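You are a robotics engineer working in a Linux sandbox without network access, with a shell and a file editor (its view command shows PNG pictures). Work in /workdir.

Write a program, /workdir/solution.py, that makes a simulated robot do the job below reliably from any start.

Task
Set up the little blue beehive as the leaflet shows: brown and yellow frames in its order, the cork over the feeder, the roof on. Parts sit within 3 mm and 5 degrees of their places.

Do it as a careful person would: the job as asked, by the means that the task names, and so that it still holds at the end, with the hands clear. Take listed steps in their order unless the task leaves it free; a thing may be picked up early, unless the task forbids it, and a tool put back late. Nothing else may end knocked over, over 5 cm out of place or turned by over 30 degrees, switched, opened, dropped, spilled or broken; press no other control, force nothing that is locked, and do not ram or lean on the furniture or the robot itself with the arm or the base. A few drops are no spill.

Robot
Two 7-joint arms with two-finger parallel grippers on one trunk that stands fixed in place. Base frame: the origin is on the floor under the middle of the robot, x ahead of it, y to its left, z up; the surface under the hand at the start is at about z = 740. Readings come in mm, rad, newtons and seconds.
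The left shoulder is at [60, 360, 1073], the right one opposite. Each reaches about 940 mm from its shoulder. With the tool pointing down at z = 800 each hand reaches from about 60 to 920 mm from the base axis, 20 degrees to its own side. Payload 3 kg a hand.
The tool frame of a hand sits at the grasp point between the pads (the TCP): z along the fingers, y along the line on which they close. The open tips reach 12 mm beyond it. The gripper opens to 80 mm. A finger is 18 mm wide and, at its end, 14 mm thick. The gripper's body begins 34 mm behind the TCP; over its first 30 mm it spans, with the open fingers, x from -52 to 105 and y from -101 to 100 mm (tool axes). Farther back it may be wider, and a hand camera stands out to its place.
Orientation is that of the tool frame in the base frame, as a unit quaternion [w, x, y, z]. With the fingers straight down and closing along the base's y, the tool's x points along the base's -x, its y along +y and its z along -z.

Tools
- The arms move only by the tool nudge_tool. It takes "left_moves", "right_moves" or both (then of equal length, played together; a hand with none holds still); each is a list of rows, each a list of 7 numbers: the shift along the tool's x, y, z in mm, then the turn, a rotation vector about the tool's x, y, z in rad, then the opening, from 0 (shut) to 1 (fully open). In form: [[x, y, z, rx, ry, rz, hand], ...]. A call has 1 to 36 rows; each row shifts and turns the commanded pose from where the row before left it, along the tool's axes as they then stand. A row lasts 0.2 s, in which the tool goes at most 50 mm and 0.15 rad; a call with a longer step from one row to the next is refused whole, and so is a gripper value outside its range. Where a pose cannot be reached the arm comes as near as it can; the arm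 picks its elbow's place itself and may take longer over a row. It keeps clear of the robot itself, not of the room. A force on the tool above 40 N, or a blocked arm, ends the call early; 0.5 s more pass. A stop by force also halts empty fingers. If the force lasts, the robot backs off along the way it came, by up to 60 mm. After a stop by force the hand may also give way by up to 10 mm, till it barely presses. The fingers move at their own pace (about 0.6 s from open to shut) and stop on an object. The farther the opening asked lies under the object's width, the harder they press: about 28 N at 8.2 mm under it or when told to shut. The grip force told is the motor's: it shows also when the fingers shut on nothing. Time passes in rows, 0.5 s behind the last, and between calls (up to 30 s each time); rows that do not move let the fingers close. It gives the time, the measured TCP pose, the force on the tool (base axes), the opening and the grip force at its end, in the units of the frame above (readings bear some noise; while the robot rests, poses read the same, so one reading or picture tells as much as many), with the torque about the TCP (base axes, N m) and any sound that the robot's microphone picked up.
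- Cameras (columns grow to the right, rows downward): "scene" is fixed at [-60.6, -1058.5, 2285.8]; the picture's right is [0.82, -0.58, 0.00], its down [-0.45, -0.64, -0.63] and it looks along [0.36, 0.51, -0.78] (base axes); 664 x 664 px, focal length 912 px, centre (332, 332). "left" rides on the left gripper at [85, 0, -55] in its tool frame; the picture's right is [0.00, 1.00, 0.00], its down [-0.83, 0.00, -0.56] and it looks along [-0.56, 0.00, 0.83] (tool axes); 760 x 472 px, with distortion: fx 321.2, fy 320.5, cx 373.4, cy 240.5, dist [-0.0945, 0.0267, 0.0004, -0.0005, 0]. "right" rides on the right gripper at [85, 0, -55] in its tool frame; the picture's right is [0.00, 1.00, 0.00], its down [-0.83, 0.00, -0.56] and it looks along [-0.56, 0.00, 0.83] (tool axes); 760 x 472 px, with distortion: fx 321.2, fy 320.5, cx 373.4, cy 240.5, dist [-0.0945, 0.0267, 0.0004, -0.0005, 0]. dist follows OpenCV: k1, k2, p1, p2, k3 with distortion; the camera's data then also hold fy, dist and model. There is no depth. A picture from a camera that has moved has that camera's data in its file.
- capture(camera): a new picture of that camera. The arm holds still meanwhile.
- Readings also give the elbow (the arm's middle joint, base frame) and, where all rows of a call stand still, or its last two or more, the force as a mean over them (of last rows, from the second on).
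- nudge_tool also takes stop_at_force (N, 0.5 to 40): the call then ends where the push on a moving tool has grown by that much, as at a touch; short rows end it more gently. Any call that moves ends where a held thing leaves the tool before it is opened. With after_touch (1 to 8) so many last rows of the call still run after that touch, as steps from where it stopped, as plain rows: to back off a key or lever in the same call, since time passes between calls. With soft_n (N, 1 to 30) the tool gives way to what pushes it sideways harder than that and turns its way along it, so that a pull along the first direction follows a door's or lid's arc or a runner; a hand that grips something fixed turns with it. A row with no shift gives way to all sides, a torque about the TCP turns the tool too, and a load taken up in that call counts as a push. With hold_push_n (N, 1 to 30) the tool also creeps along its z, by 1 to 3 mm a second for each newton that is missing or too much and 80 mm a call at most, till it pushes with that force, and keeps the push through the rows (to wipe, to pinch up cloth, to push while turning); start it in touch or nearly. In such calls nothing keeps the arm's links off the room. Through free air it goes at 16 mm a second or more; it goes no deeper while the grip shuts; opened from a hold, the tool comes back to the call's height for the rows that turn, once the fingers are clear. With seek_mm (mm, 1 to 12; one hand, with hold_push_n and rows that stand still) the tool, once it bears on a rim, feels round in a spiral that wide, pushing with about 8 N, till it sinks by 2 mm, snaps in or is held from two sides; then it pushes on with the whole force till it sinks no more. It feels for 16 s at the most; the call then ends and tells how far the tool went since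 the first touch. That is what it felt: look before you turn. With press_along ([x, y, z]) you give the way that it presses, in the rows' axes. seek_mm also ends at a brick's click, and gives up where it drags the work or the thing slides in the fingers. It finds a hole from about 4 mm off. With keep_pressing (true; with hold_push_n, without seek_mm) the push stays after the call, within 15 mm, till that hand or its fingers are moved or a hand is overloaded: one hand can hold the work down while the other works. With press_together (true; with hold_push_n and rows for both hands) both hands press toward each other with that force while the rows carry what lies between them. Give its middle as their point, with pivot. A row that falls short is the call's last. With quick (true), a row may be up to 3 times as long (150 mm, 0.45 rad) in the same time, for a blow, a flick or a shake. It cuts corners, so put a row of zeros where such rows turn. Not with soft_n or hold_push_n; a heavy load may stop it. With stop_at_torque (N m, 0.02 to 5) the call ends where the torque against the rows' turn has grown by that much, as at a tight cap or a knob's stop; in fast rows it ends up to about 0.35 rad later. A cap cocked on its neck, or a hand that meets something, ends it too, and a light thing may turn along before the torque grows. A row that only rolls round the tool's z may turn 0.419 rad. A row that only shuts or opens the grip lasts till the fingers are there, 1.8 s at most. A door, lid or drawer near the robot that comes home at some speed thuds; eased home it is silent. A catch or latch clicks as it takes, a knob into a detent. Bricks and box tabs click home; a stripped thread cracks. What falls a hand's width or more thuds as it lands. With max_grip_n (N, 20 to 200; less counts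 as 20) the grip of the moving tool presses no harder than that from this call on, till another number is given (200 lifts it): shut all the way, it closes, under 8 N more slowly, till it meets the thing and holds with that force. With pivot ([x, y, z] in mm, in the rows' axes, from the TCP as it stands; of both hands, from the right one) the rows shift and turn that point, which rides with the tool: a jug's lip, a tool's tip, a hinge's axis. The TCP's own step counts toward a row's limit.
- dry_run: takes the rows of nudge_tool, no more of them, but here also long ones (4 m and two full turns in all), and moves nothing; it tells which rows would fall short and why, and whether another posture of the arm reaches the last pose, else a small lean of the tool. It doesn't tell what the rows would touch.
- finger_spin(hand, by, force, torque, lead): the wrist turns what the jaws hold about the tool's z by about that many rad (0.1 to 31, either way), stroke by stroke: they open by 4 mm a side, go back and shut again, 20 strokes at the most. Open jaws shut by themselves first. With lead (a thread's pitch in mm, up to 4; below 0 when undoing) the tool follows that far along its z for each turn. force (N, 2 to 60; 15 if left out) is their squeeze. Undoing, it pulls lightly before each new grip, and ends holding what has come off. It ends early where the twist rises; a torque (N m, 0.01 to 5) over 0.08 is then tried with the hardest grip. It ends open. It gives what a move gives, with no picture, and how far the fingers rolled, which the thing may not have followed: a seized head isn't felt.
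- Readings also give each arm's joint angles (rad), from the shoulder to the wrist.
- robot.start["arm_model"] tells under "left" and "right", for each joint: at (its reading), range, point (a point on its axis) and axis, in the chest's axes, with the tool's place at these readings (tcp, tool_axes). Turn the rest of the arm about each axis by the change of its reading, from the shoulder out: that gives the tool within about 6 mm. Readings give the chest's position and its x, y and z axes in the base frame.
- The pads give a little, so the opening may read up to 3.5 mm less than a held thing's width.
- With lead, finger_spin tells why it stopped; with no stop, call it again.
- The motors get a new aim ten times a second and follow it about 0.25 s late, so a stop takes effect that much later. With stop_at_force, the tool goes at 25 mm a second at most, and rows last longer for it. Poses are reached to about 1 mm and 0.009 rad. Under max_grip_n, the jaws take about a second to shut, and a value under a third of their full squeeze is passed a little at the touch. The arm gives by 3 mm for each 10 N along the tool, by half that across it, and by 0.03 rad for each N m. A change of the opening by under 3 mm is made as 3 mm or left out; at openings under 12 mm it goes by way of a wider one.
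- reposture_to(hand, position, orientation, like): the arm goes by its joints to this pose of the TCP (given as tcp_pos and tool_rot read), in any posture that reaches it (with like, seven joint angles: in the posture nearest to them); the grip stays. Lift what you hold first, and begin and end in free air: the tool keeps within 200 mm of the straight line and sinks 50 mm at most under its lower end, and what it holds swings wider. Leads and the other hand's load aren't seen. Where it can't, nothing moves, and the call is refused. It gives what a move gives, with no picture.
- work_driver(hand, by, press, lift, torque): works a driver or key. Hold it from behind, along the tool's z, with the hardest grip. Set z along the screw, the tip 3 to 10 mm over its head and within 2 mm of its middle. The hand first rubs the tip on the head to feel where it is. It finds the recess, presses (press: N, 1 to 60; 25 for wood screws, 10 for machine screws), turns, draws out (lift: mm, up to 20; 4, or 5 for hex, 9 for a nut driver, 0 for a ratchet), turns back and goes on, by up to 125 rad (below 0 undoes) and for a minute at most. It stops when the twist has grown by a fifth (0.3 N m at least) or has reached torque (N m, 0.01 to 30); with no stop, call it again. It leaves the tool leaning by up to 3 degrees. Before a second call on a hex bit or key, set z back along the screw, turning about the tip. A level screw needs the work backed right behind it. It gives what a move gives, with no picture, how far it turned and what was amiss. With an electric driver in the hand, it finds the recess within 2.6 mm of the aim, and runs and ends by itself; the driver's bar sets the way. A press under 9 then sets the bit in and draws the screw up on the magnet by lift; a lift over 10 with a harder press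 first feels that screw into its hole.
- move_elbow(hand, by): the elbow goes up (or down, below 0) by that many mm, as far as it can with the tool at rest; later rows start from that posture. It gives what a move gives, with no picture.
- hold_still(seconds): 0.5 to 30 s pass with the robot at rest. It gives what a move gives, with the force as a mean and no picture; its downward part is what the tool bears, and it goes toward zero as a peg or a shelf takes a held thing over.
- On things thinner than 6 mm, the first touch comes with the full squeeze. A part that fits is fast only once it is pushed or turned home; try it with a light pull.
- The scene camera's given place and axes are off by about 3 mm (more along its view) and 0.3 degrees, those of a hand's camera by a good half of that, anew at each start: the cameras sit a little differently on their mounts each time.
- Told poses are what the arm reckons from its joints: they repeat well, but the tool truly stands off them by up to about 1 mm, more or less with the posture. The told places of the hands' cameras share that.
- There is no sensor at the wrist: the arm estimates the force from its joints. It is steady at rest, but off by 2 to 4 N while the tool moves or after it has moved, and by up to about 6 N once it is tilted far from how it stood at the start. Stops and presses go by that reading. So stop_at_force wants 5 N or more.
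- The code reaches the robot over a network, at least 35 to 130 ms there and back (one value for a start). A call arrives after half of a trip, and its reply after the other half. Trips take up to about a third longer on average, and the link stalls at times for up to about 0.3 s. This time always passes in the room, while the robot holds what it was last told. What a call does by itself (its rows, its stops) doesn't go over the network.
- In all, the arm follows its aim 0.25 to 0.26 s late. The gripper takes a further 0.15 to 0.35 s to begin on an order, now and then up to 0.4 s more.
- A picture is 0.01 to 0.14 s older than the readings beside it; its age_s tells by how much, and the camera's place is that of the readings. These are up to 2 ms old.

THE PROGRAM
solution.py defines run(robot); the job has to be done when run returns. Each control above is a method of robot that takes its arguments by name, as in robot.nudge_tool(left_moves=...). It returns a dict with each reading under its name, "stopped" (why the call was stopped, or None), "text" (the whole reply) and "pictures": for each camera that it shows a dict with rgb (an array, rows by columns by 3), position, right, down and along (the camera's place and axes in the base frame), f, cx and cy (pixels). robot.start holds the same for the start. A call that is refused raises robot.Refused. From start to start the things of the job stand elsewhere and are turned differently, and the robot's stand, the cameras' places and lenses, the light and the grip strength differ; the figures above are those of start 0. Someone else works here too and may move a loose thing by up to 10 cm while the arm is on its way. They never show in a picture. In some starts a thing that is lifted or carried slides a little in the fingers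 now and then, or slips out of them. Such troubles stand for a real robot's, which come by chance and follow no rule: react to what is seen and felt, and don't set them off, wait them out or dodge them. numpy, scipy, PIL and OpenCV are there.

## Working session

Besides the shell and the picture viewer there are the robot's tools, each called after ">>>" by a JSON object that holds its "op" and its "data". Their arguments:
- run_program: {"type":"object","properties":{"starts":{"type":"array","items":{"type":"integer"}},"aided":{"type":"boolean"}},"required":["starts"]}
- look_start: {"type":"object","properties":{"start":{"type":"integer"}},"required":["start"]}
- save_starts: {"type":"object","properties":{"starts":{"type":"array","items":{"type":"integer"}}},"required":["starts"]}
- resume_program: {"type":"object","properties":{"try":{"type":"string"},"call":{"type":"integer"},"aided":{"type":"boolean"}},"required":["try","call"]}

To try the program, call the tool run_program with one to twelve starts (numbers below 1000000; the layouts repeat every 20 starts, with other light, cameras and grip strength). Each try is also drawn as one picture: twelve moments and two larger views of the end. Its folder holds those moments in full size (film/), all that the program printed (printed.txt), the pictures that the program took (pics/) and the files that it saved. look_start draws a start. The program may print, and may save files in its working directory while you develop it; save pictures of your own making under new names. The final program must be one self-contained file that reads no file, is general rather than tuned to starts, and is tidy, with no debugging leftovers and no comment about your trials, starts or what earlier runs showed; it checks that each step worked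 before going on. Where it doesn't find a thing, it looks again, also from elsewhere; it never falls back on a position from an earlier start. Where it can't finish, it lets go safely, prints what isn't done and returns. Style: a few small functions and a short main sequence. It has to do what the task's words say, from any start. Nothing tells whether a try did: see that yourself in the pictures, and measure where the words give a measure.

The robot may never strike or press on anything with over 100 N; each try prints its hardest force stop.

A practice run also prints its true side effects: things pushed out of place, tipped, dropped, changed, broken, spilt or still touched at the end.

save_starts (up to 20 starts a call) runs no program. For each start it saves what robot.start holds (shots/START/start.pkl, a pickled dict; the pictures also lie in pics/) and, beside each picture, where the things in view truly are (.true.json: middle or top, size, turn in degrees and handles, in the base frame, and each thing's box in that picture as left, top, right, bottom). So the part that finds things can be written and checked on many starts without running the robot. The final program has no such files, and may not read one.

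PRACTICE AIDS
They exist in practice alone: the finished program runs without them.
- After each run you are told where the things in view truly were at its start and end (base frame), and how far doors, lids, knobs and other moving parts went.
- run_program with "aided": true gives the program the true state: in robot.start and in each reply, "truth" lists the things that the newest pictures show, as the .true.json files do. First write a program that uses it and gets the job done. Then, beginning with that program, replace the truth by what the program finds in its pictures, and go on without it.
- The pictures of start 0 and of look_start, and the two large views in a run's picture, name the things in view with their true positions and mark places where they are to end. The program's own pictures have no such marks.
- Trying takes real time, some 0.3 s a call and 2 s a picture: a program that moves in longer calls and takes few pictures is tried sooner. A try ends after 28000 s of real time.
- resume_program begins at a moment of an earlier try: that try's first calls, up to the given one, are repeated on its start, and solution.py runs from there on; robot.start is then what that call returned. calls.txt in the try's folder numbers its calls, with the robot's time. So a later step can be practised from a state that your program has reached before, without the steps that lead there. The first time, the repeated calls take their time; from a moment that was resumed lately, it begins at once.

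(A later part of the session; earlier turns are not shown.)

```bash
cd /workdir; wc -l src/*.py; cat src/a_geometry.py src/b_models.py
```

```text
  158 src/a_geometry.py
  124 src/b_models.py
  248 src/c_vision.py
  108 src/d_arm.py
   87 src/e_plan.py
  254 src/f_job.py
  979 total
"""Sets up the little blue mating hive as its leaflet shows.

Every part is a small solid model. It is found by fitting the model's edges to the pictures of the
hand cameras, taken with a grasp that is free both where it lies and where it goes, measured again
in the fingers, set down by feel and checked in its place. Lengths are in mm, angles in degrees,
and a pose is a 4 x 4 matrix.
"""
from collections import namedtuple
from functools import cached_property
from itertools import islice, product

import cv2
import numpy as np
from scipy.spatial import ConvexHull
from scipy.spatial.transform import Rotation

X, Y, Z = np.eye(3)
HERE = np.eye(4)
TABLE, MAT = 740, 752


# ---------------------------------------------------------------- poses

def unit(v):
    return np.asarray(v, float) / np.linalg.norm(v, axis=-1, keepdims=True)


def pose(rotation=np.eye(3), position=(0, 0, 0)):
    result = np.eye(4)
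    result[:3, :3], result[:3, 3] = rotation, position
    return result


def shift(x=0.0, y=0.0, z=0.0):
    return pose(position=(x, y, z))


def turn(axis, degrees):
    return pose(Rotation.from_rotvec(unit(axis) * degrees, degrees=True).as_matrix())


def twist(steps):
    """The poses that shift by steps[..., :3] and turn by the rotation vectors steps[..., 3:]."""
    steps = np.asarray(steps, float)
    result = np.tile(np.eye(4), steps.shape[:-1] + (1, 1))
    turns = Rotation.from_rotvec(steps[..., 3:].reshape(-1, 3), degrees=True).as_matrix()
    result[..., :3, :3] = turns.reshape(steps.shape[:-1] + (3, 3))
    result[..., :3, 3] = steps[..., :3]
    return result


def untwist(a):
    return np.r_[a[:3, 3], Rotation.from_matrix(a[:3, :3]).as_rotvec(degrees=True)]


def inv(a):
    return np.linalg.inv(a)


def apply(a, points):
    return points @ np.swapaxes(a[..., :3, :3], -1, -2) + a[..., None, :3, 3]


def about(frame, motions):
    """Motions given along the axes of a frame, as motions in the room."""
    return frame @ motions @ inv(frame)


def gap(a, b):
    """The distance and the angle between two poses."""
    step = untwist(inv(a) @ b)
    return np.linalg.norm(step[:3]), np.linalg.norm(step[3:])


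def angle(a, b):
    return np.degrees(np.arccos(np.clip(unit(a) @ unit(b), -1, 1)))


def swing(a, b):
    """The shortest turn that takes direction a to direction b."""
    return pose(Rotation.align_vectors([b], [a])[0].as_matrix())


# ---------------------------------------------------------------- solids

def box(xs, ys, zs):
    """The corners of a box; a single number stands for a range from minus it to plus it."""
    return np.array(list(product(*[(-r, r) if np.isscalar(r) else r for r in (xs, ys, zs)])), float)


def rod(*rings, y=0.0):
    """The corners of an upright round solid through rings of (radius, height)."""
    angles = np.arange(32) * np.pi / 16
    return np.array([(r * np.cos(a), y + r * np.sin(a), z) for r, z in rings for a in angles])


def hull_edges(hull, spacing):
    """Points along the edges of a convex solid: rows of place, direction and both face normals."""
    rows = []
    for i, k in product(range(len(hull.simplices)), range(3)):
        j = hull.neighbors[i, k]
        first, second = hull.equations[[i, j], :3]
        if i < j and first @ second < 0.999:
            a, b = hull.points[np.delete(hull.simplices[i], k)]
            count = int(np.linalg.norm(b - a) / spacing + 0.618 * (3 * i + k) % 1)
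            rows += [(a + (b - a) * (n + 0.5) / count, unit(b - a), first, second) for n in range(count)]
    return np.reshape(rows, (-1, 4, 3))


class Shape:
    """A body made of convex solids. Marks (holes, slits) only add their top outline to its edges,
    and blanks only add to its bulk. Edges under the height `shaded` are lost in its own shadow."""

    def __init__(self, solids, marks=(), blanks=(), spacing=3.0, shaded=-np.inf):
        self.solids, self.spacing = [*solids, *blanks], spacing
        self.corners = np.vstack(self.solids)
        self.bounds = box(*zip(self.corners.min(0), self.corners.max(0)))
        self.middle = self.bounds.mean(0)
        self.radius = np.linalg.norm(self.corners - self.middle, axis=1).max()
        hulls = [ConvexHull(s) for s in self.solids]
        self.planes = [np.unique(h.equations.round(5), axis=0) for h in hulls]
        self.wire = np.vstack([np.vstack([h.points, h.points.mean(0), hull_edges(h, spacing)[:, 0]]) for h in hulls])
        edges = np.vstack([hull_edges(h, spacing) for h in hulls[:len(solids)]])
        filled = sum(self.distance(edges[:, 0] + 0.2 * (a * edges[:, 2] + b * edges[:, 3])) < 0
                     for a, b in product((-1, 1), repeat=2))
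        outlines = [hull_edges(ConvexHull(m), spacing) for m in marks]
        edges = edges[(filled % 2 == 1) & (edges[:, 0, 2] > shaded)]
        self.edges = np.vstack([edges, *[e[e[:, 2:, 2].max(1) > 0.99] for e in outlines]])

    def distance(self, points):
        """How far points lie outside the body (below 0: inside)."""
        return np.min([(points @ p[:, :3].T + p[:, 3]).max(-1) for p in self.planes], axis=0)

    def nearest(self, points, limit):
        """The least distance of any point from the body, if that is under limit."""
        close = points[(abs(points - self.middle) < self.bounds[-1] - self.middle + limit).all(1)]
        return self.distance(close).min(initial=limit)

    def hides(self, points, eye):
        """Which points the body hides from an eye."""
        hidden = np.zeros(len(points), bool)
        for p in self.planes:
            near, far = points @ p[:, :3].T + p[:, 3] + 0.15, p[:, :3] @ eye + p[:, 3] + 0.15
            cut = near / (near - far + 1e-9)
            enter = np.where(near > 0, np.where(far > 0, 2, cut), 0).max(1)
            leave = np.where((near <= 0) & (far > 0), cut, 1).min(1)
            hidden |= enter < leave
        return hidden


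def clearance(bodies, others, limit=8.0):
    """The least distance, up to limit, from some (shape, pose) pairs to others and to the table."""
    least = min(limit, *[apply(place, shape.corners)[:, 2].min() - TABLE for shape, place in bodies])
    for (a, first), (b, second) in product(bodies, others):
        between = inv(second) @ first
        if np.linalg.norm(apply(between, a.middle) - b.middle) < a.radius + b.radius + limit:
            least = min(least, b.nearest(apply(between, a.wire), limit), a.nearest(apply(inv(between), b.wire), limit))
    return least


# ---------------------------------------------------------------- the kit
# The hive's axes: origin under the middle of its body, entrance toward -x, feeder toward -y.

def pair(solid, axis):
    """A solid and its mirror image across an axis."""
    return [solid, solid * (1 - 2 * axis)]


HIVE = Shape(
    [box(69, 133, (0, 16)), *pair(box((59, 69), 133, (16, 119)), X), *pair(box(59, (119, 133), (16, 119)), Y),
     *pair(box((50, 59), 119, (16, 106)), X), box(50, (-71, -66), (16, 49)), box((-105, -69), 60, (0, 10)),
     *pair(box((-79, -76.5), (20, 34), (10, 55)), Y)],
    blanks=[*pair(rod((3, 119), (3, 130), (1.5, 133), y=126), Y), *pair(box((50, 59), (-74, 119), (106, 112)), X),
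            *pair(box((-76.5, -69), (27, 34), (10, 55)), Y)], spacing=4, shaded=1)
BOARD = Shape(
    [box(175, 470, (-12, 0)), box((-74, -46), (-420, -350), (0, 20)), box((-146, -112), (-373, -339), (0, 34)),
     *[box((x, x + 9), (-435, -195), (76, 88)) for x in (-9, 100)],
     *[box((x, x + 9), (y, y + 10), (0, 76)) for x in (-9, 100) for y in (-435, -205)]], spacing=8)
FEEDER = Shape([*pair(box(48, (19, 22), (0, 73.5)), Y), *pair(box((45, 48), 19, (0, 73.5)), X), box(45, 19, (0, 44))])
LID = Shape([box(48, 22, (5, 8)), box(6, 8.5, (8, 25.5))], blanks=[box(44, 18, (0, 5))],
            marks=[m for x in (15, 22, 29, 36) for m in pair(box((x - 1.5, x + 1.5), 14.5, (7, 8)), X)])
FRAME = Shape([box(58, 8, (82, 91)), *pair(box((39, 46), 6, (0, 82)), X), box(39, 6, (0, 6))],
              blanks=[box(39, 2, (6, 82))])
GATE = Shape([box(2.6, 25, (0, 92)), box((-19.5, -2.6), 12.7, (67, 91))])
CROWN = Shape([box(69, 133, (0, 8)), box(60, (-36, -22), (8, 29)), box(60, (62, 76), (8, 29))], shaded=1,
              marks=[rod((r, 0), (r, 8), y=y) for r, y in ((3.8, -126), (3.8, 126), (12.2, -90), (8.7, 22))])
CORK = Shape([rod((17, 8), (17, 23), (15.5, 24)), rod((11, 0), (11, 8))], spacing=2)
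PLUG = Shape([rod((13, 30), (13, 45), (11.5, 46)), rod((7.5, 22), (7.5, 30)), rod((3, 0), (5, 6), (5, 22))], spacing=2)
ROOF = Shape([box(80, 144, (0, 43.5)), box(10, 49.5, (43.5, 62))], shaded=1)

FINGER = Shape([box(9, (0, 14), (-6, 12)), np.vstack([box(9.5, (0, 15), (-6, -5)), box(10.5, (8, 27), (-42, -34))])])
PALM = Shape([np.vstack([box(17, 97, (-36, -35)), box(21, 103, (-60, -48)), box(31, 101, (-100, -88))]),
              rod((47, -100), (55, -260)), box((-53, -25), 16, (-98, -53))], spacing=6)
CAMERA = Shape([box((68, 106), 16, (-82, -42)), box((20, 70), 8, (-105, -62))], spacing=6)

# Ranges of hue, saturation and value.
ANY = (0, 360), (0, 1), (0, 1)
GREEN = (65, 150), (0.25, 1), (0.06, 1)
PALE = (0, 360), (0, 0.35), (0.3, 1)
BROWN = (-10, 34), (0.15, 1), (0.04, 1)
YELLOW = (39, 70), (0.25, 1), (0.15, 1)
ORANGE = (2, 24), (0.4, 1), (0.35, 1)
WOOD = (22, 65), (0.1, 0.75), (0.2, 1)
RED = (-20, 10), (0.25, 1), (0.15, 1)

RACK_SLOTS = np.array([shift(50, -215 - 40 * k, 6) for k in range(6)])
BROWN_SLOTS, YELLOW_SLOTS = (69, 7, -24), (100, 38, -55)

Grip = namedtuple("Grip", "pose width cost")


def hand_bodies(tool, opening):
    """The fingers, the palm and the camera as (shape, pose) pairs."""
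    return [*[(FINGER, tool @ turn(Z, side) @ shift(y=opening / 2)) for side in (0, 180)], (PALM, tool), (CAMERA, tool)]


def pinches(points, across, width, leans, depth=9, toward=-Z, cost=0.0):
    """Grips that close along an axis, with the finger tips depth beyond any of some points."""
    for point, lean, side in product(points, leans, (1, -1)):
        along = turn(across, lean)[:3, :3] @ toward
        axes = np.c_[np.cross(side * across, along), side * across, along]
        yield Grip(pose(axes, point + (depth - 12) * along), width, cost + min(abs(lean), 30) / 50)


class Thing:
    """Something on the table, and where it was last seen. It looks the same after each of its
    turns, and may be found upright or in one of its other rests."""

    def __init__(self, name, shape, colour, turns=1, rests=()):
        self.name, self.shape, self.colour, self.rests = name, shape, colour, np.array([HERE, *rests])
        self.turns = [turn(Z, 360 * k / turns) for k in range(turns)]
        self.round = turns > 2
        self.play = np.repeat([4, np.degrees(4 / shape.radius)], 3)
        self.place, self.base, self.fitted = None, None, False

    @property
    def middle(self):
        return apply(self.place, self.shape.middle)[0]

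    def goes(self, base, seat, stops, *grips):
        """Makes this a part with a seat on a base. On its way down it is aimed anew at each stop."""
        self.base, self.seat, self.stops = base, shift(*seat), [shift(*stop) for stop in stops]
        body = [(self.shape, shift(z=2 * TABLE))]
        self.grips = [grip for kind in grips for grip in kind
                      if clearance(hand_bodies(body[0][1] @ grip.pose, grip.width + 9), body) > 0.5]
        return self


def unpack(hive):
    """The parts in the leaflet's order."""
    slight, wide, round_about = range(-20, 21, 10), range(-35, 36, 7), range(0, 360, 15)
    feeder = Thing("feeder", FEEDER, GREEN, 2).goes(
        hive, (0, -95, 16), [(0, 0, 120), (0, 0, 40)],
        pinches([(x, 20.5, 71) for x in (-30, 30)], Y, 3, wide),
        pinches([(x, 20.5, 74) for x in (-32, 0, 32)], Y, 3, wide, depth=8, cost=1))
    lid = Thing("feeder lid", LID, PALE, 2).goes(
        feeder, (0, 0, 70), [(0, 0, 50), (0, 0, 10)],
        pinches([(0, 0, 21)], X, 12, slight), pinches([(0, 0, 21)], Y, 17, slight, cost=0.5))
    frames = [Thing(name, FRAME, colour, 2, [turn(X, 90)]).goes(
        hive, (0, y, 24), [(0, 0, 110), (0, 0, 18)],
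        *[pinches([(x, 0, 91)], Y, 16, [lean], depth=depth - abs(lean) / 7, cost=x / 20 + (7 - depth) / 4)
          for x, depth, lean in product((0, 15, 30), (7, 5), wide)])
        for name, colour, slots in (("brown frame", BROWN, BROWN_SLOTS), ("yellow frame", YELLOW, YELLOW_SLOTS))
        for y in slots]
    lying = [turn(Y, -78), turn(Y, -55), turn(Y, 90), turn(Y, -90) @ turn(Z, 65), turn(Y, -90) @ turn(Z, -65)]
    gate = Thing("entrance gate", GATE, ORANGE, 1, lying).goes(
        hive, (-73, 0, 10), [(-10, 0, 62), (0, 0, 52)],
        pinches([(-13.5, 0, 82)], Y, 25, [0]), pinches([(-15, 0, 80)], Y, 25, range(-135, 0, 15), depth=7),
        pinches([(0, 0, z) for z in (25, 40, 55, 65)], Y, 50, round_about, depth=4),
        *[pinches([(0, 19 * s, z) for z in (20, 40)], X, 6, range(-45, 46, 15), toward=-s * Y) for s in (1, -1)])
    crown = Thing("crown board", CROWN, WOOD).goes(
        hive, (0, 0, 119), [(0, 0, 40), (0, 0, 19)],
        pinches([(0, -29, 22)], Y, 14, slight), pinches([(0, 69, 22)], Y, 14, slight, cost=6))
    cork = Thing("cork", CORK, WOOD, 12, [turn(Y, 90), turn(Y, 180)]).goes(
        crown, (0, -90, 0), [(0, 0, 35), (0, 0, 13)], pinches([(0, 0, 20)], Y, 34, slight),
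        pinches([(0, 0, 10)], Y, 34, range(75, 286, 15), depth=4))
    plug = Thing("queen cell plug", PLUG, RED, 12, [turn(Y, 82), turn(Y, 180)]).goes(
        crown, (0, 22, -22), [(0, 0, 40), (0, 0, 13)], pinches([(0, 0, 42)], Y, 26, slight),
        pinches([(0, 0, 19)], Y, 15, range(75, 286, 15), depth=5))
    roof = Thing("roof", ROOF, PALE, 2).goes(
        crown, (0, 0, -6), [(0, 0, 60), (0, 0, 42)], pinches([(0, 0, 56)], X, 20, slight))
    return [feeder, lid, *frames, gate, crown, cork, plug, roof]
```

```bash
cd /workdir; cat src/c_vision.py src/d_arm.py
```

```text
# ---------------------------------------------------------------- seeing

def sample(image, pixels):
    """The values of an image at any array of pixels; 0 beyond its border."""
    flat = pixels.reshape(-1, 2).astype(np.float32)
    grid = np.resize(flat, (len(flat) // 1024 + 1, 1024, 2))
    values = cv2.remap(image, grid, None, cv2.INTER_LINEAR)
    return values.reshape(-1, *image.shape[2:])[:len(flat)].reshape(pixels.shape[:-1] + image.shape[2:])


def clarity(gx, gy, nx, ny):
    """How clearly, from 0 to 1, colour slopes (gx, gy) show an edge with the normal (nx, ny)."""
    across, along = (np.sqrt(np.einsum("...c,...c", g, g)) for g in (gx * nx + gy * ny, gx * ny - gy * nx))
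    strength = np.maximum(across - 1.5 * along, 0)
    return strength / (strength + 0.04)


class View:
    """One picture of a hand camera. Bodies are the (shape, pose) pairs that rode with the hand."""

    def __init__(self, picture, mount=HERE, bodies=()):
        axes = Rotation.from_matrix(np.c_[picture["right"], picture["down"], picture["along"]])
        self.told = pose(axes.as_matrix(), picture["position"])
        self.camera = self.told @ mount
        self.focus = np.array([picture["f"], picture.get("fy", picture["f"])])
        self.centre = np.array([picture["cx"], picture["cy"]])
        self.size = np.array(picture["rgb"].shape[1::-1])
        self.lens = picture.get("dist", np.zeros(5))
        self.bodies = list(bodies)
        self.rgb = cv2.GaussianBlur(np.float32(picture["rgb"]), (0, 0), 0.8)
        self.hsv = cv2.cvtColor(self.rgb / 255, cv2.COLOR_RGB2HSV)
        self.slopes = [cv2.Sobel(np.log(self.rgb + 40), -1, dx, 1 - dx, scale=1 / 8) for dx in (1, 0)]

    def project(self, points):
        local = (points - self.camera[:3, 3]) @ self.camera[:3, :3]
        flat = np.clip(local[..., :2] / np.maximum(local[..., 2:], 1), -2, 2)
        x, y = flat[..., 0], flat[..., 1]
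        k1, k2, p1, p2, k3 = self.lens
        r = x * x + y * y
        gain = 1 + r * (k1 + r * (k2 + r * k3)) + 2 * p1 * y + 2 * p2 * x
        return np.stack([x * gain + p2 * r, y * gain + p1 * r], -1) * self.focus + self.centre

    def covers(self, pixels):
        return ((pixels > 4) & (pixels < self.size - 5)).all(-1)

    def outline(self, points, directions):
        """The pixels of edge points and the picture's normals to their edges."""
        pixels = self.project(points)
        return pixels, unit((self.project(points + 0.5 * directions) - pixels)[..., ::-1] * (1, -1) + 1e-9)

    def facing(self, edges, places):
        """What share of each edge's length is turned to the camera, for one pose or an array of them."""
        points, directions, first, second = edges.transpose(1, 0, 2)
        sight = unit((inv(places) @ self.camera)[..., None, :3, 3] - points)
        a, b = (first * sight).sum(-1) > 0, (second * sight).sum(-1) > 0
        return np.where((first * second).sum(-1) < 0.6, a | b, a != b) * np.sqrt(1.001 - (directions * sight).sum(-1) ** 2)

    def edges_of(self, shape, place, others=()):
        """The edge points of a shape that show in this view, and their directions, in the shape's axes."""
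        points = apply(place, shape.edges[:, 0])
        seen = (self.facing(shape.edges, place) > 0.25) & self.covers(self.project(points))
        for body, at in [(shape, place), *others, *self.bodies]:
            seen[seen] = ~body.hides(apply(inv(at), points[seen]), (inv(at) @ self.camera)[:3, 3])
        return shape.edges[seen, 0], shape.edges[seen, 1]

    def nearest_edges(self, pixels, normals, reach):
        """For each pixel, the offset along its normal to the likeliest edge, and that edge's clarity."""
        offsets = np.arange(-reach - 0.5, reach + 0.6, 0.5)
        line = pixels[:, None] + offsets[:, None] * normals[:, None]
        lines = line + np.multiply.outer((-1.2, 0, 1.2), normals[:, None, ::-1] * (1, -1))
        profile = clarity(*(sample(s, lines) for s in self.slopes), *normals.T[:, :, None, None]).mean(0)
        before, here, after = profile[:, :-2], profile[:, 1:-1], profile[:, 2:]
        peaks = here * (here >= before) * (here > after)
        best = np.arange(len(pixels)), (peaks * np.exp(-(offsets[1:-1] / reach) ** 2)).argmax(1)
        fine = (after - before)[best] / np.maximum((2 * here - before - after)[best], 1e-6) / 4
        return offsets[1:-1][best[1]] + np.clip(fine, -0.25, 0.25), peaks[best]

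    def tinted(self, colour):
        """A weight that is 1 at and beside the pixels of a colour (ranges of hue, saturation and value)."""
        low, high = np.transpose(colour)
        inside = ((self.hsv[..., 0] - low[0]) % 360 <= high[0] - low[0]) & (
            (self.hsv[..., 1:] >= low[1:]) & (self.hsv[..., 1:] <= high[1:])).all(-1)
        return 0.4 + 0.6 * cv2.dilate(cv2.erode(np.float32(inside), np.ones((3, 3))), np.ones((9, 9)))

    @cached_property
    def edges_by_direction(self):
        normals = np.float32([(np.cos(a), np.sin(a)) for a in np.arange(8) * np.pi / 8])
        return np.dstack([clarity(*self.slopes, nx, ny) for nx, ny in normals])

    def pixels_per_mm(self, points):
        return self.focus[0] / np.median(np.linalg.norm(points - self.camera[:3, 3], axis=-1))

    def bustle(self, thing, points, others):
        """How many edges of a thing's colour, and of no other known thing, lie around each point."""
        edges = self.edges_by_direction.max(-1) * self.tinted(thing.colour) ** 4
        for shape, place in [*others, *self.bodies]:
            for corners in (apply(place, solid) for solid in shape.solids):
                if corners[:, 2].max() > MAT + 4:
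                    cv2.fillConvexPoly(edges, cv2.convexHull(np.int32(self.project(corners))), 0)
        blur = 0.4 * thing.shape.radius * self.pixels_per_mm(points)
        around = cv2.GaussianBlur(edges, (0, 0), blur) * cv2.GaussianBlur(self.tinted(thing.colour), (0, 0), blur) ** 6
        return sample(around, self.project(points))

    def rough_judge(self, thing, blur, count):
        """A quick score for arrays of poses, from some edge points that may be off by blur pixels."""
        maps = self.edges_by_direction * self.tinted(thing.colour)[..., None]
        maps = cv2.GaussianBlur(cv2.dilate(maps, np.ones((2 * round(blur / 2) + 1,) * 2)), (0, 0), blur / 2)
        maps -= 0.6 * maps.mean(-1, keepdims=True)
        edges = RANDOM.permutation(thing.shape.edges)[:count]

        def judge(places):
            pixels, normals = self.outline(apply(places, edges[:, 0]), edges[:, 1] @ places[..., :3, :3].mT)
            column, row = np.moveaxis(np.clip(pixels.round().astype(int), 0, self.size - 1), -1, 0)
            direction = np.round(np.arctan2(normals[..., 1], normals[..., 0]) * 8 / np.pi).astype(int) % 8
            return ((maps[row, column, direction] - 0.08) * self.covers(pixels) * self.facing(edges, places)).sum(-1)
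        return judge


NUDGES = twist(0.01 * np.eye(6))
RANDOM = np.random.default_rng(0)
Match = namedtuple("Match", "evidence quality place")


def edge_equations(view, place, edges, motions, reach):
    """Weighted linear equations for how much of each small motion brings edge points onto the picture's edges."""
    points = apply(place, edges[0])
    pixels, normals = view.outline(points, edges[1] @ place[:3, :3].T)
    offsets, strengths = view.nearest_edges(pixels, normals, reach)
    rates = ((view.project(apply(motions, points)) - pixels) * normals).sum(-1).T / 0.01
    return np.c_[rates, offsets] * (strengths / np.sqrt(1 + (offsets / (0.25 * reach)) ** 2))[:, None]


def solve(equations):
    rows = np.vstack(equations)
    return np.linalg.lstsq(rows[:, :-1], rows[:, -1], rcond=None)[0]


def fit(shape, start, views, others, spread, frame):
    """The pose near start at which a shape's edges lie on those of the views. Spread tells, for the
    three shifts and the three turns along the axes of a frame, how far off start may be."""
    total, place, stiffness = np.zeros(6), start, 1.5 / np.maximum(spread, 0.01)
    for reach in (6, 4, 2.5, 2):
        seen = [view.edges_of(shape, place, others) for view in views]
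        for _ in range(2):
            equations = [edge_equations(view, place, edges, about(frame, NUDGES), reach)
                         for view, edges in zip(views, seen) if len(edges[0])]
            total += solve([*equations, np.c_[np.diag(stiffness), -stiffness * total]])
            place = about(frame, twist(total)) @ start
    return place


def support(thing, place, views, others):
    """How much of a thing's outline (mm) the views bear out, and how much of it should show.
    Edges of one direction alone count for nothing."""
    totals = np.zeros(2)
    for view in views:
        points, directions = view.edges_of(thing.shape, place, others)
        if len(points):
            points, directions = apply(place, points), directions @ place[:3, :3].T
            lengths = thing.shape.spacing * np.linalg.norm(np.cross(directions, unit(points - view.camera[:3, 3])), axis=1)
            pixels, normals = view.outline(points, directions)
            offsets, strengths = view.nearest_edges(pixels, normals, 2)
            borne = strengths * np.exp(-(offsets / 1.5) ** 2) * sample(view.tinted(thing.colour), pixels)
            totals += [2 * np.sqrt(abs(np.linalg.det(normals.T * lengths * w @ normals))) for w in (borne, 1)]
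    return totals


def distinct(thing, places, scores, count, apart):
    """The best few poses, leaving out those that put the thing nearly where a better one does."""
    places, kept = places[np.argsort(-scores)[:60 * count]], []
    marks = thing.shape.bounds * (Z if thing.round else 1)
    while len(places) and len(kept) < count:
        kept.append(places[0])
        places = places[np.linalg.norm(apply(places, marks) - apply(places[0], marks), axis=-1).max(1) > apart]
    return np.array(kept)


def roam(thing, guesses, views, spread, frame):
    """A few poses that roughly explain the views, got by letting the best guesses wander."""
    def judge(blur, count):
        judges = [v.rough_judge(thing, min(blur * v.pixels_per_mm(guesses[:, :3, 3]), 12), count) for v in views]
        return lambda places: sum(j(places) for j in judges)

    score, count = judge(6, 80), 42 if len(guesses) > 2000 else 14
    scores = np.hstack([score(some) for some in np.array_split(guesses, len(guesses) // 1000 + 1)])
    places = distinct(thing, guesses, scores, count, 8)
    for blur, size in ((4, 1.0), (2, 0.4)):
        score = judge(blur, 140)
        for _ in range(4):
            steps = twist(RANDOM.normal(size=(len(places), 30, 6)) * spread * np.linspace(0, size, 30)[:, None])
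            tries = places[:, None] @ steps if frame is None else about(frame, steps) @ places[:, None]
            places = tries[np.arange(len(places)), score(tries).argmax(1)]
        places = distinct(thing, places, score(places), count * blur // 14 + 1, 4)
    return places


def recognise(thing, guesses, views, others, spread, frame=None, resting=False):
    """The best match of a thing in the views; the first guess is also tried as it is. Spread is
    along the axes of a frame, or the thing's own. A resting thing has to touch something."""
    matches = []
    for start in (guesses[0], *roam(thing, guesses, views, spread, frame)):
        place = fit(thing.shape, start, views, others, spread, start if frame is None else frame)
        borne, shown = support(thing, place, views, others)
        if resting:
            sunk_or_afloat = abs(clearance([(thing.shape, place)], others, 20))
            borne *= np.exp(-max(0, sunk_or_afloat - 3) / 8)
        matches.append(Match(borne - 0.25 * shown, borne / (shown + 15), place))
    return max(matches, key=lambda match: match.evidence)


def jitter(place, spread, frame=None, count=400):
    """Guesses around a pose, beginning with the pose itself."""
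    steps = twist(RANDOM.normal(size=(count, 6)) * spread * np.linspace(0, 2, count)[:, None])
    return about(place if frame is None else frame, steps) @ place


def scatter(thing, rest, views, others, low, high):
    """Guesses of a thing at rest between two corners, most of them where its colour has many edges."""
    count = int(np.clip(np.prod(np.subtract(high, low)[:2]) / 3, 1500, 20000))
    places = twist(np.outer(RANDOM.uniform(0, 360, count), np.eye(6)[5])) @ rest @ shift(*-thing.shape.middle)
    lowest = apply(places[0], thing.shape.corners)[:, 2].min()
    spots = RANDOM.uniform(low, high, size=(5 * count, 3)) - lowest * Z
    weights = sum(view.bustle(thing, spots, others) for view in views) ** 1.5 + 1e-15
    places[:, :3, 3] += RANDOM.choice(spots, count, p=weights / weights.sum())
    return places


def search(thing, views, others, low, high):
    """The best match of a thing that lies anyhow between two corners."""
    matches = [recognise(thing, scatter(thing, rest, views, others, low, high), views, others, thing.play, resting=True)
               for rest in thing.rests]
    return max(matches, key=lambda match: match.evidence)


def calibrate(hive, views):
    """How a camera truly sits on its mount, and the hive's pose, from views of it with different wrist turns."""
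    start = shift(*hive[:2, 3], MAT) @ turn(Z, untwist(hive)[5])
    total, stiffness = np.zeros(12), 1.5 / np.array([5, 5, 0.2, 0.05, 0.05, 3, 2, 2, 2, 0.4, 0.4, 0.4])
    for reach in (8, 8, 6, 6, 4, 4, 3, 3, 2, 2, 2, 2):
        hive, equations = start @ twist(total[:6]), [np.c_[np.diag(stiffness), -stiffness * total]]
        for view in views:
            view.camera = view.told @ twist(total[6:])
            motions = np.vstack([about(hive, NUDGES), about(view.camera, inv(NUDGES))])
            equations.append(edge_equations(view, hive, view.edges_of(HIVE, hive), motions, reach))
        total += solve(equations)
    return twist(total[6:]), hive


# ---------------------------------------------------------------- the arms

DOWN = turn(Y, 180)
LENS = np.array([85.0, 0.0, -55.0])
TRAVEL_HEIGHT = 1005
REACH = 705


class Trouble(Exception):
    """A step went wrong; the message tells how."""


def raised(tool):
    return shift(z=max(0, TRAVEL_HEIGHT - tool[2, 3])) @ tool


class Arm:
    def __init__(self, robot, name):
        self.robot, self.name, self.reading = robot, name, robot.start
        self.side = 1 if name == "left" else -1
        chest = np.array(robot.start["chest position"])
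        self.shoulder = chest + np.array(robot.start["arm_model"][name]["point"][0]) @ robot.start["chest axes"]
        self.aim, self.opening, self.mount = self.tool, 80.0, HERE
        self.home = shift(380, 450 * self.side, 1100) @ DOWN

    @property
    def tool(self):
        rotation = Rotation.from_quat(np.roll(self.reading[self.name + "_tool_rot"], -1))
        return pose(rotation.as_matrix(), self.reading[self.name + "_tcp_pos"])

    @property
    def width(self):
        return self.reading[self.name + "_grip_width"]

    def bearing(self, position):
        return np.degrees(np.arctan2(*(position[:2] - self.shoulder[:2])[::-1]))

    def wrist(self, tool):
        """The tool's yaw at which the wrist is in the middle of its range, and how far it is turned from there."""
        middle = self.bearing(tool[:3, 3]) - 45 * self.side
        yaw = untwist(swing(tool[:3, 2], -Z) @ tool @ DOWN)[5]
        return middle, (yaw - middle + 180) % 360 - 180

    def stretch(self, tool):
        """How far the wrist's centre is from the shoulder, here or at the height of travel."""
        offsets = [(inv(t)[:3] @ np.r_[self.shoulder, 1]) for t in (tool, raised(tool))]
        return max(np.hypot(np.hypot(x, y) - 88, z + 207) for x, y, z in offsets)

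    def strain(self, tool):
        """How awkward a pose is for the arm; 0 at best."""
        return ((angle(tool[:3, 2], -Z) / 25) ** 2 + (self.wrist(tool)[1] / 100) ** 4
                + (max(0, self.stretch(tool) - REACH + 40) / 30) ** 2)

    def eased(self, tool, pivot):
        """A pose leaned about a pivot just enough to be in reach."""
        axis = np.cross(pivot - self.shoulder, Z)
        leaned = (about(shift(*pivot), turn(axis, lean)) @ tool for lean in range(0, 40, 2))
        return next((t for t in leaned if self.stretch(t) < REACH), tool)

    def vantage(self, target, height, yaw, slant=28):
        """A tool pose at a height from which the camera sees a target slant degrees off the vertical."""
        back = (height - LENS[2] - target[2]) * np.tan(np.radians(slant)) - LENS[0]
        return self.eased(shift(*target[:2], height) @ turn(Z, self.bearing(target) + yaw) @ shift(-back) @ DOWN, target)

    def rows(self, goals, pace, swivel=7):
        """Rows through the goals, at most pace mm and swivel degrees each, that keep the wrist in its range."""
        path = [self.aim]
        for goal in goals:
            a, b = (np.r_[t[:3, 3], untwist(swing(-Z, t[:3, 2]))[3:5], sum(self.wrist(t))] for t in (path[-1], goal))
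            count = int(max(np.linalg.norm((b - a)[:3]) / pace, np.linalg.norm((b - a)[3:]) / swivel)) + 1
            path += [twist([*c[:5], 0]) @ turn(Z, c[5]) @ DOWN for c in np.linspace(a, b, count + 1)[1:]]
        steps = [untwist(inv(a) @ b) for a, b in zip(path, path[1:])]
        return [[*s[:3].tolist(), *np.radians(s[3:]).tolist(), self.opening / 80] for s in steps]

    def route(self, goal):
        return raised(self.aim), raised(goal), goal

    def reaches(self, goal):
        reply = self.robot.dry_run(**{self.name + "_moves": self.rows(self.route(goal), 150, 40)})
        return "short" not in reply["text"]

    def move(self, *goals, pace=40, touch=None):
        """Goes through some poses. With touch it may end early, where it meets that force."""
        rows = self.rows(goals, pace)
        rows += self.rows([self.aim], pace)
        for first in range(0, len(rows), 36):
            options = {"stop_at_force": touch} if touch else {}
            self.reading = self.robot.nudge_tool(**{self.name + "_moves": rows[first:first + 36]}, **options)
            if self.reading["stopped"]:
                break
        arrived = not self.reading["stopped"] and gap(self.tool, goals[-1])[0] < 5
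        self.aim = goals[-1] if arrived else self.tool
        if not arrived and not touch:
            raise Trouble(f"the {self.name} arm stopped short ({self.reading['stopped'] or 'out of reach'})")
        return arrived

    def travel(self, goal):
        self.move(*self.route(goal))

    def grip(self, opening):
        self.opening = opening
        self.reading = self.robot.nudge_tool(**{self.name + "_moves": self.rows([self.aim] * 2, 1)})

    def look(self):
        picture = self.robot.capture(camera=self.name)["pictures"][self.name]
        return View(picture, self.mount, hand_bodies(self.tool, self.width)[:3])
```

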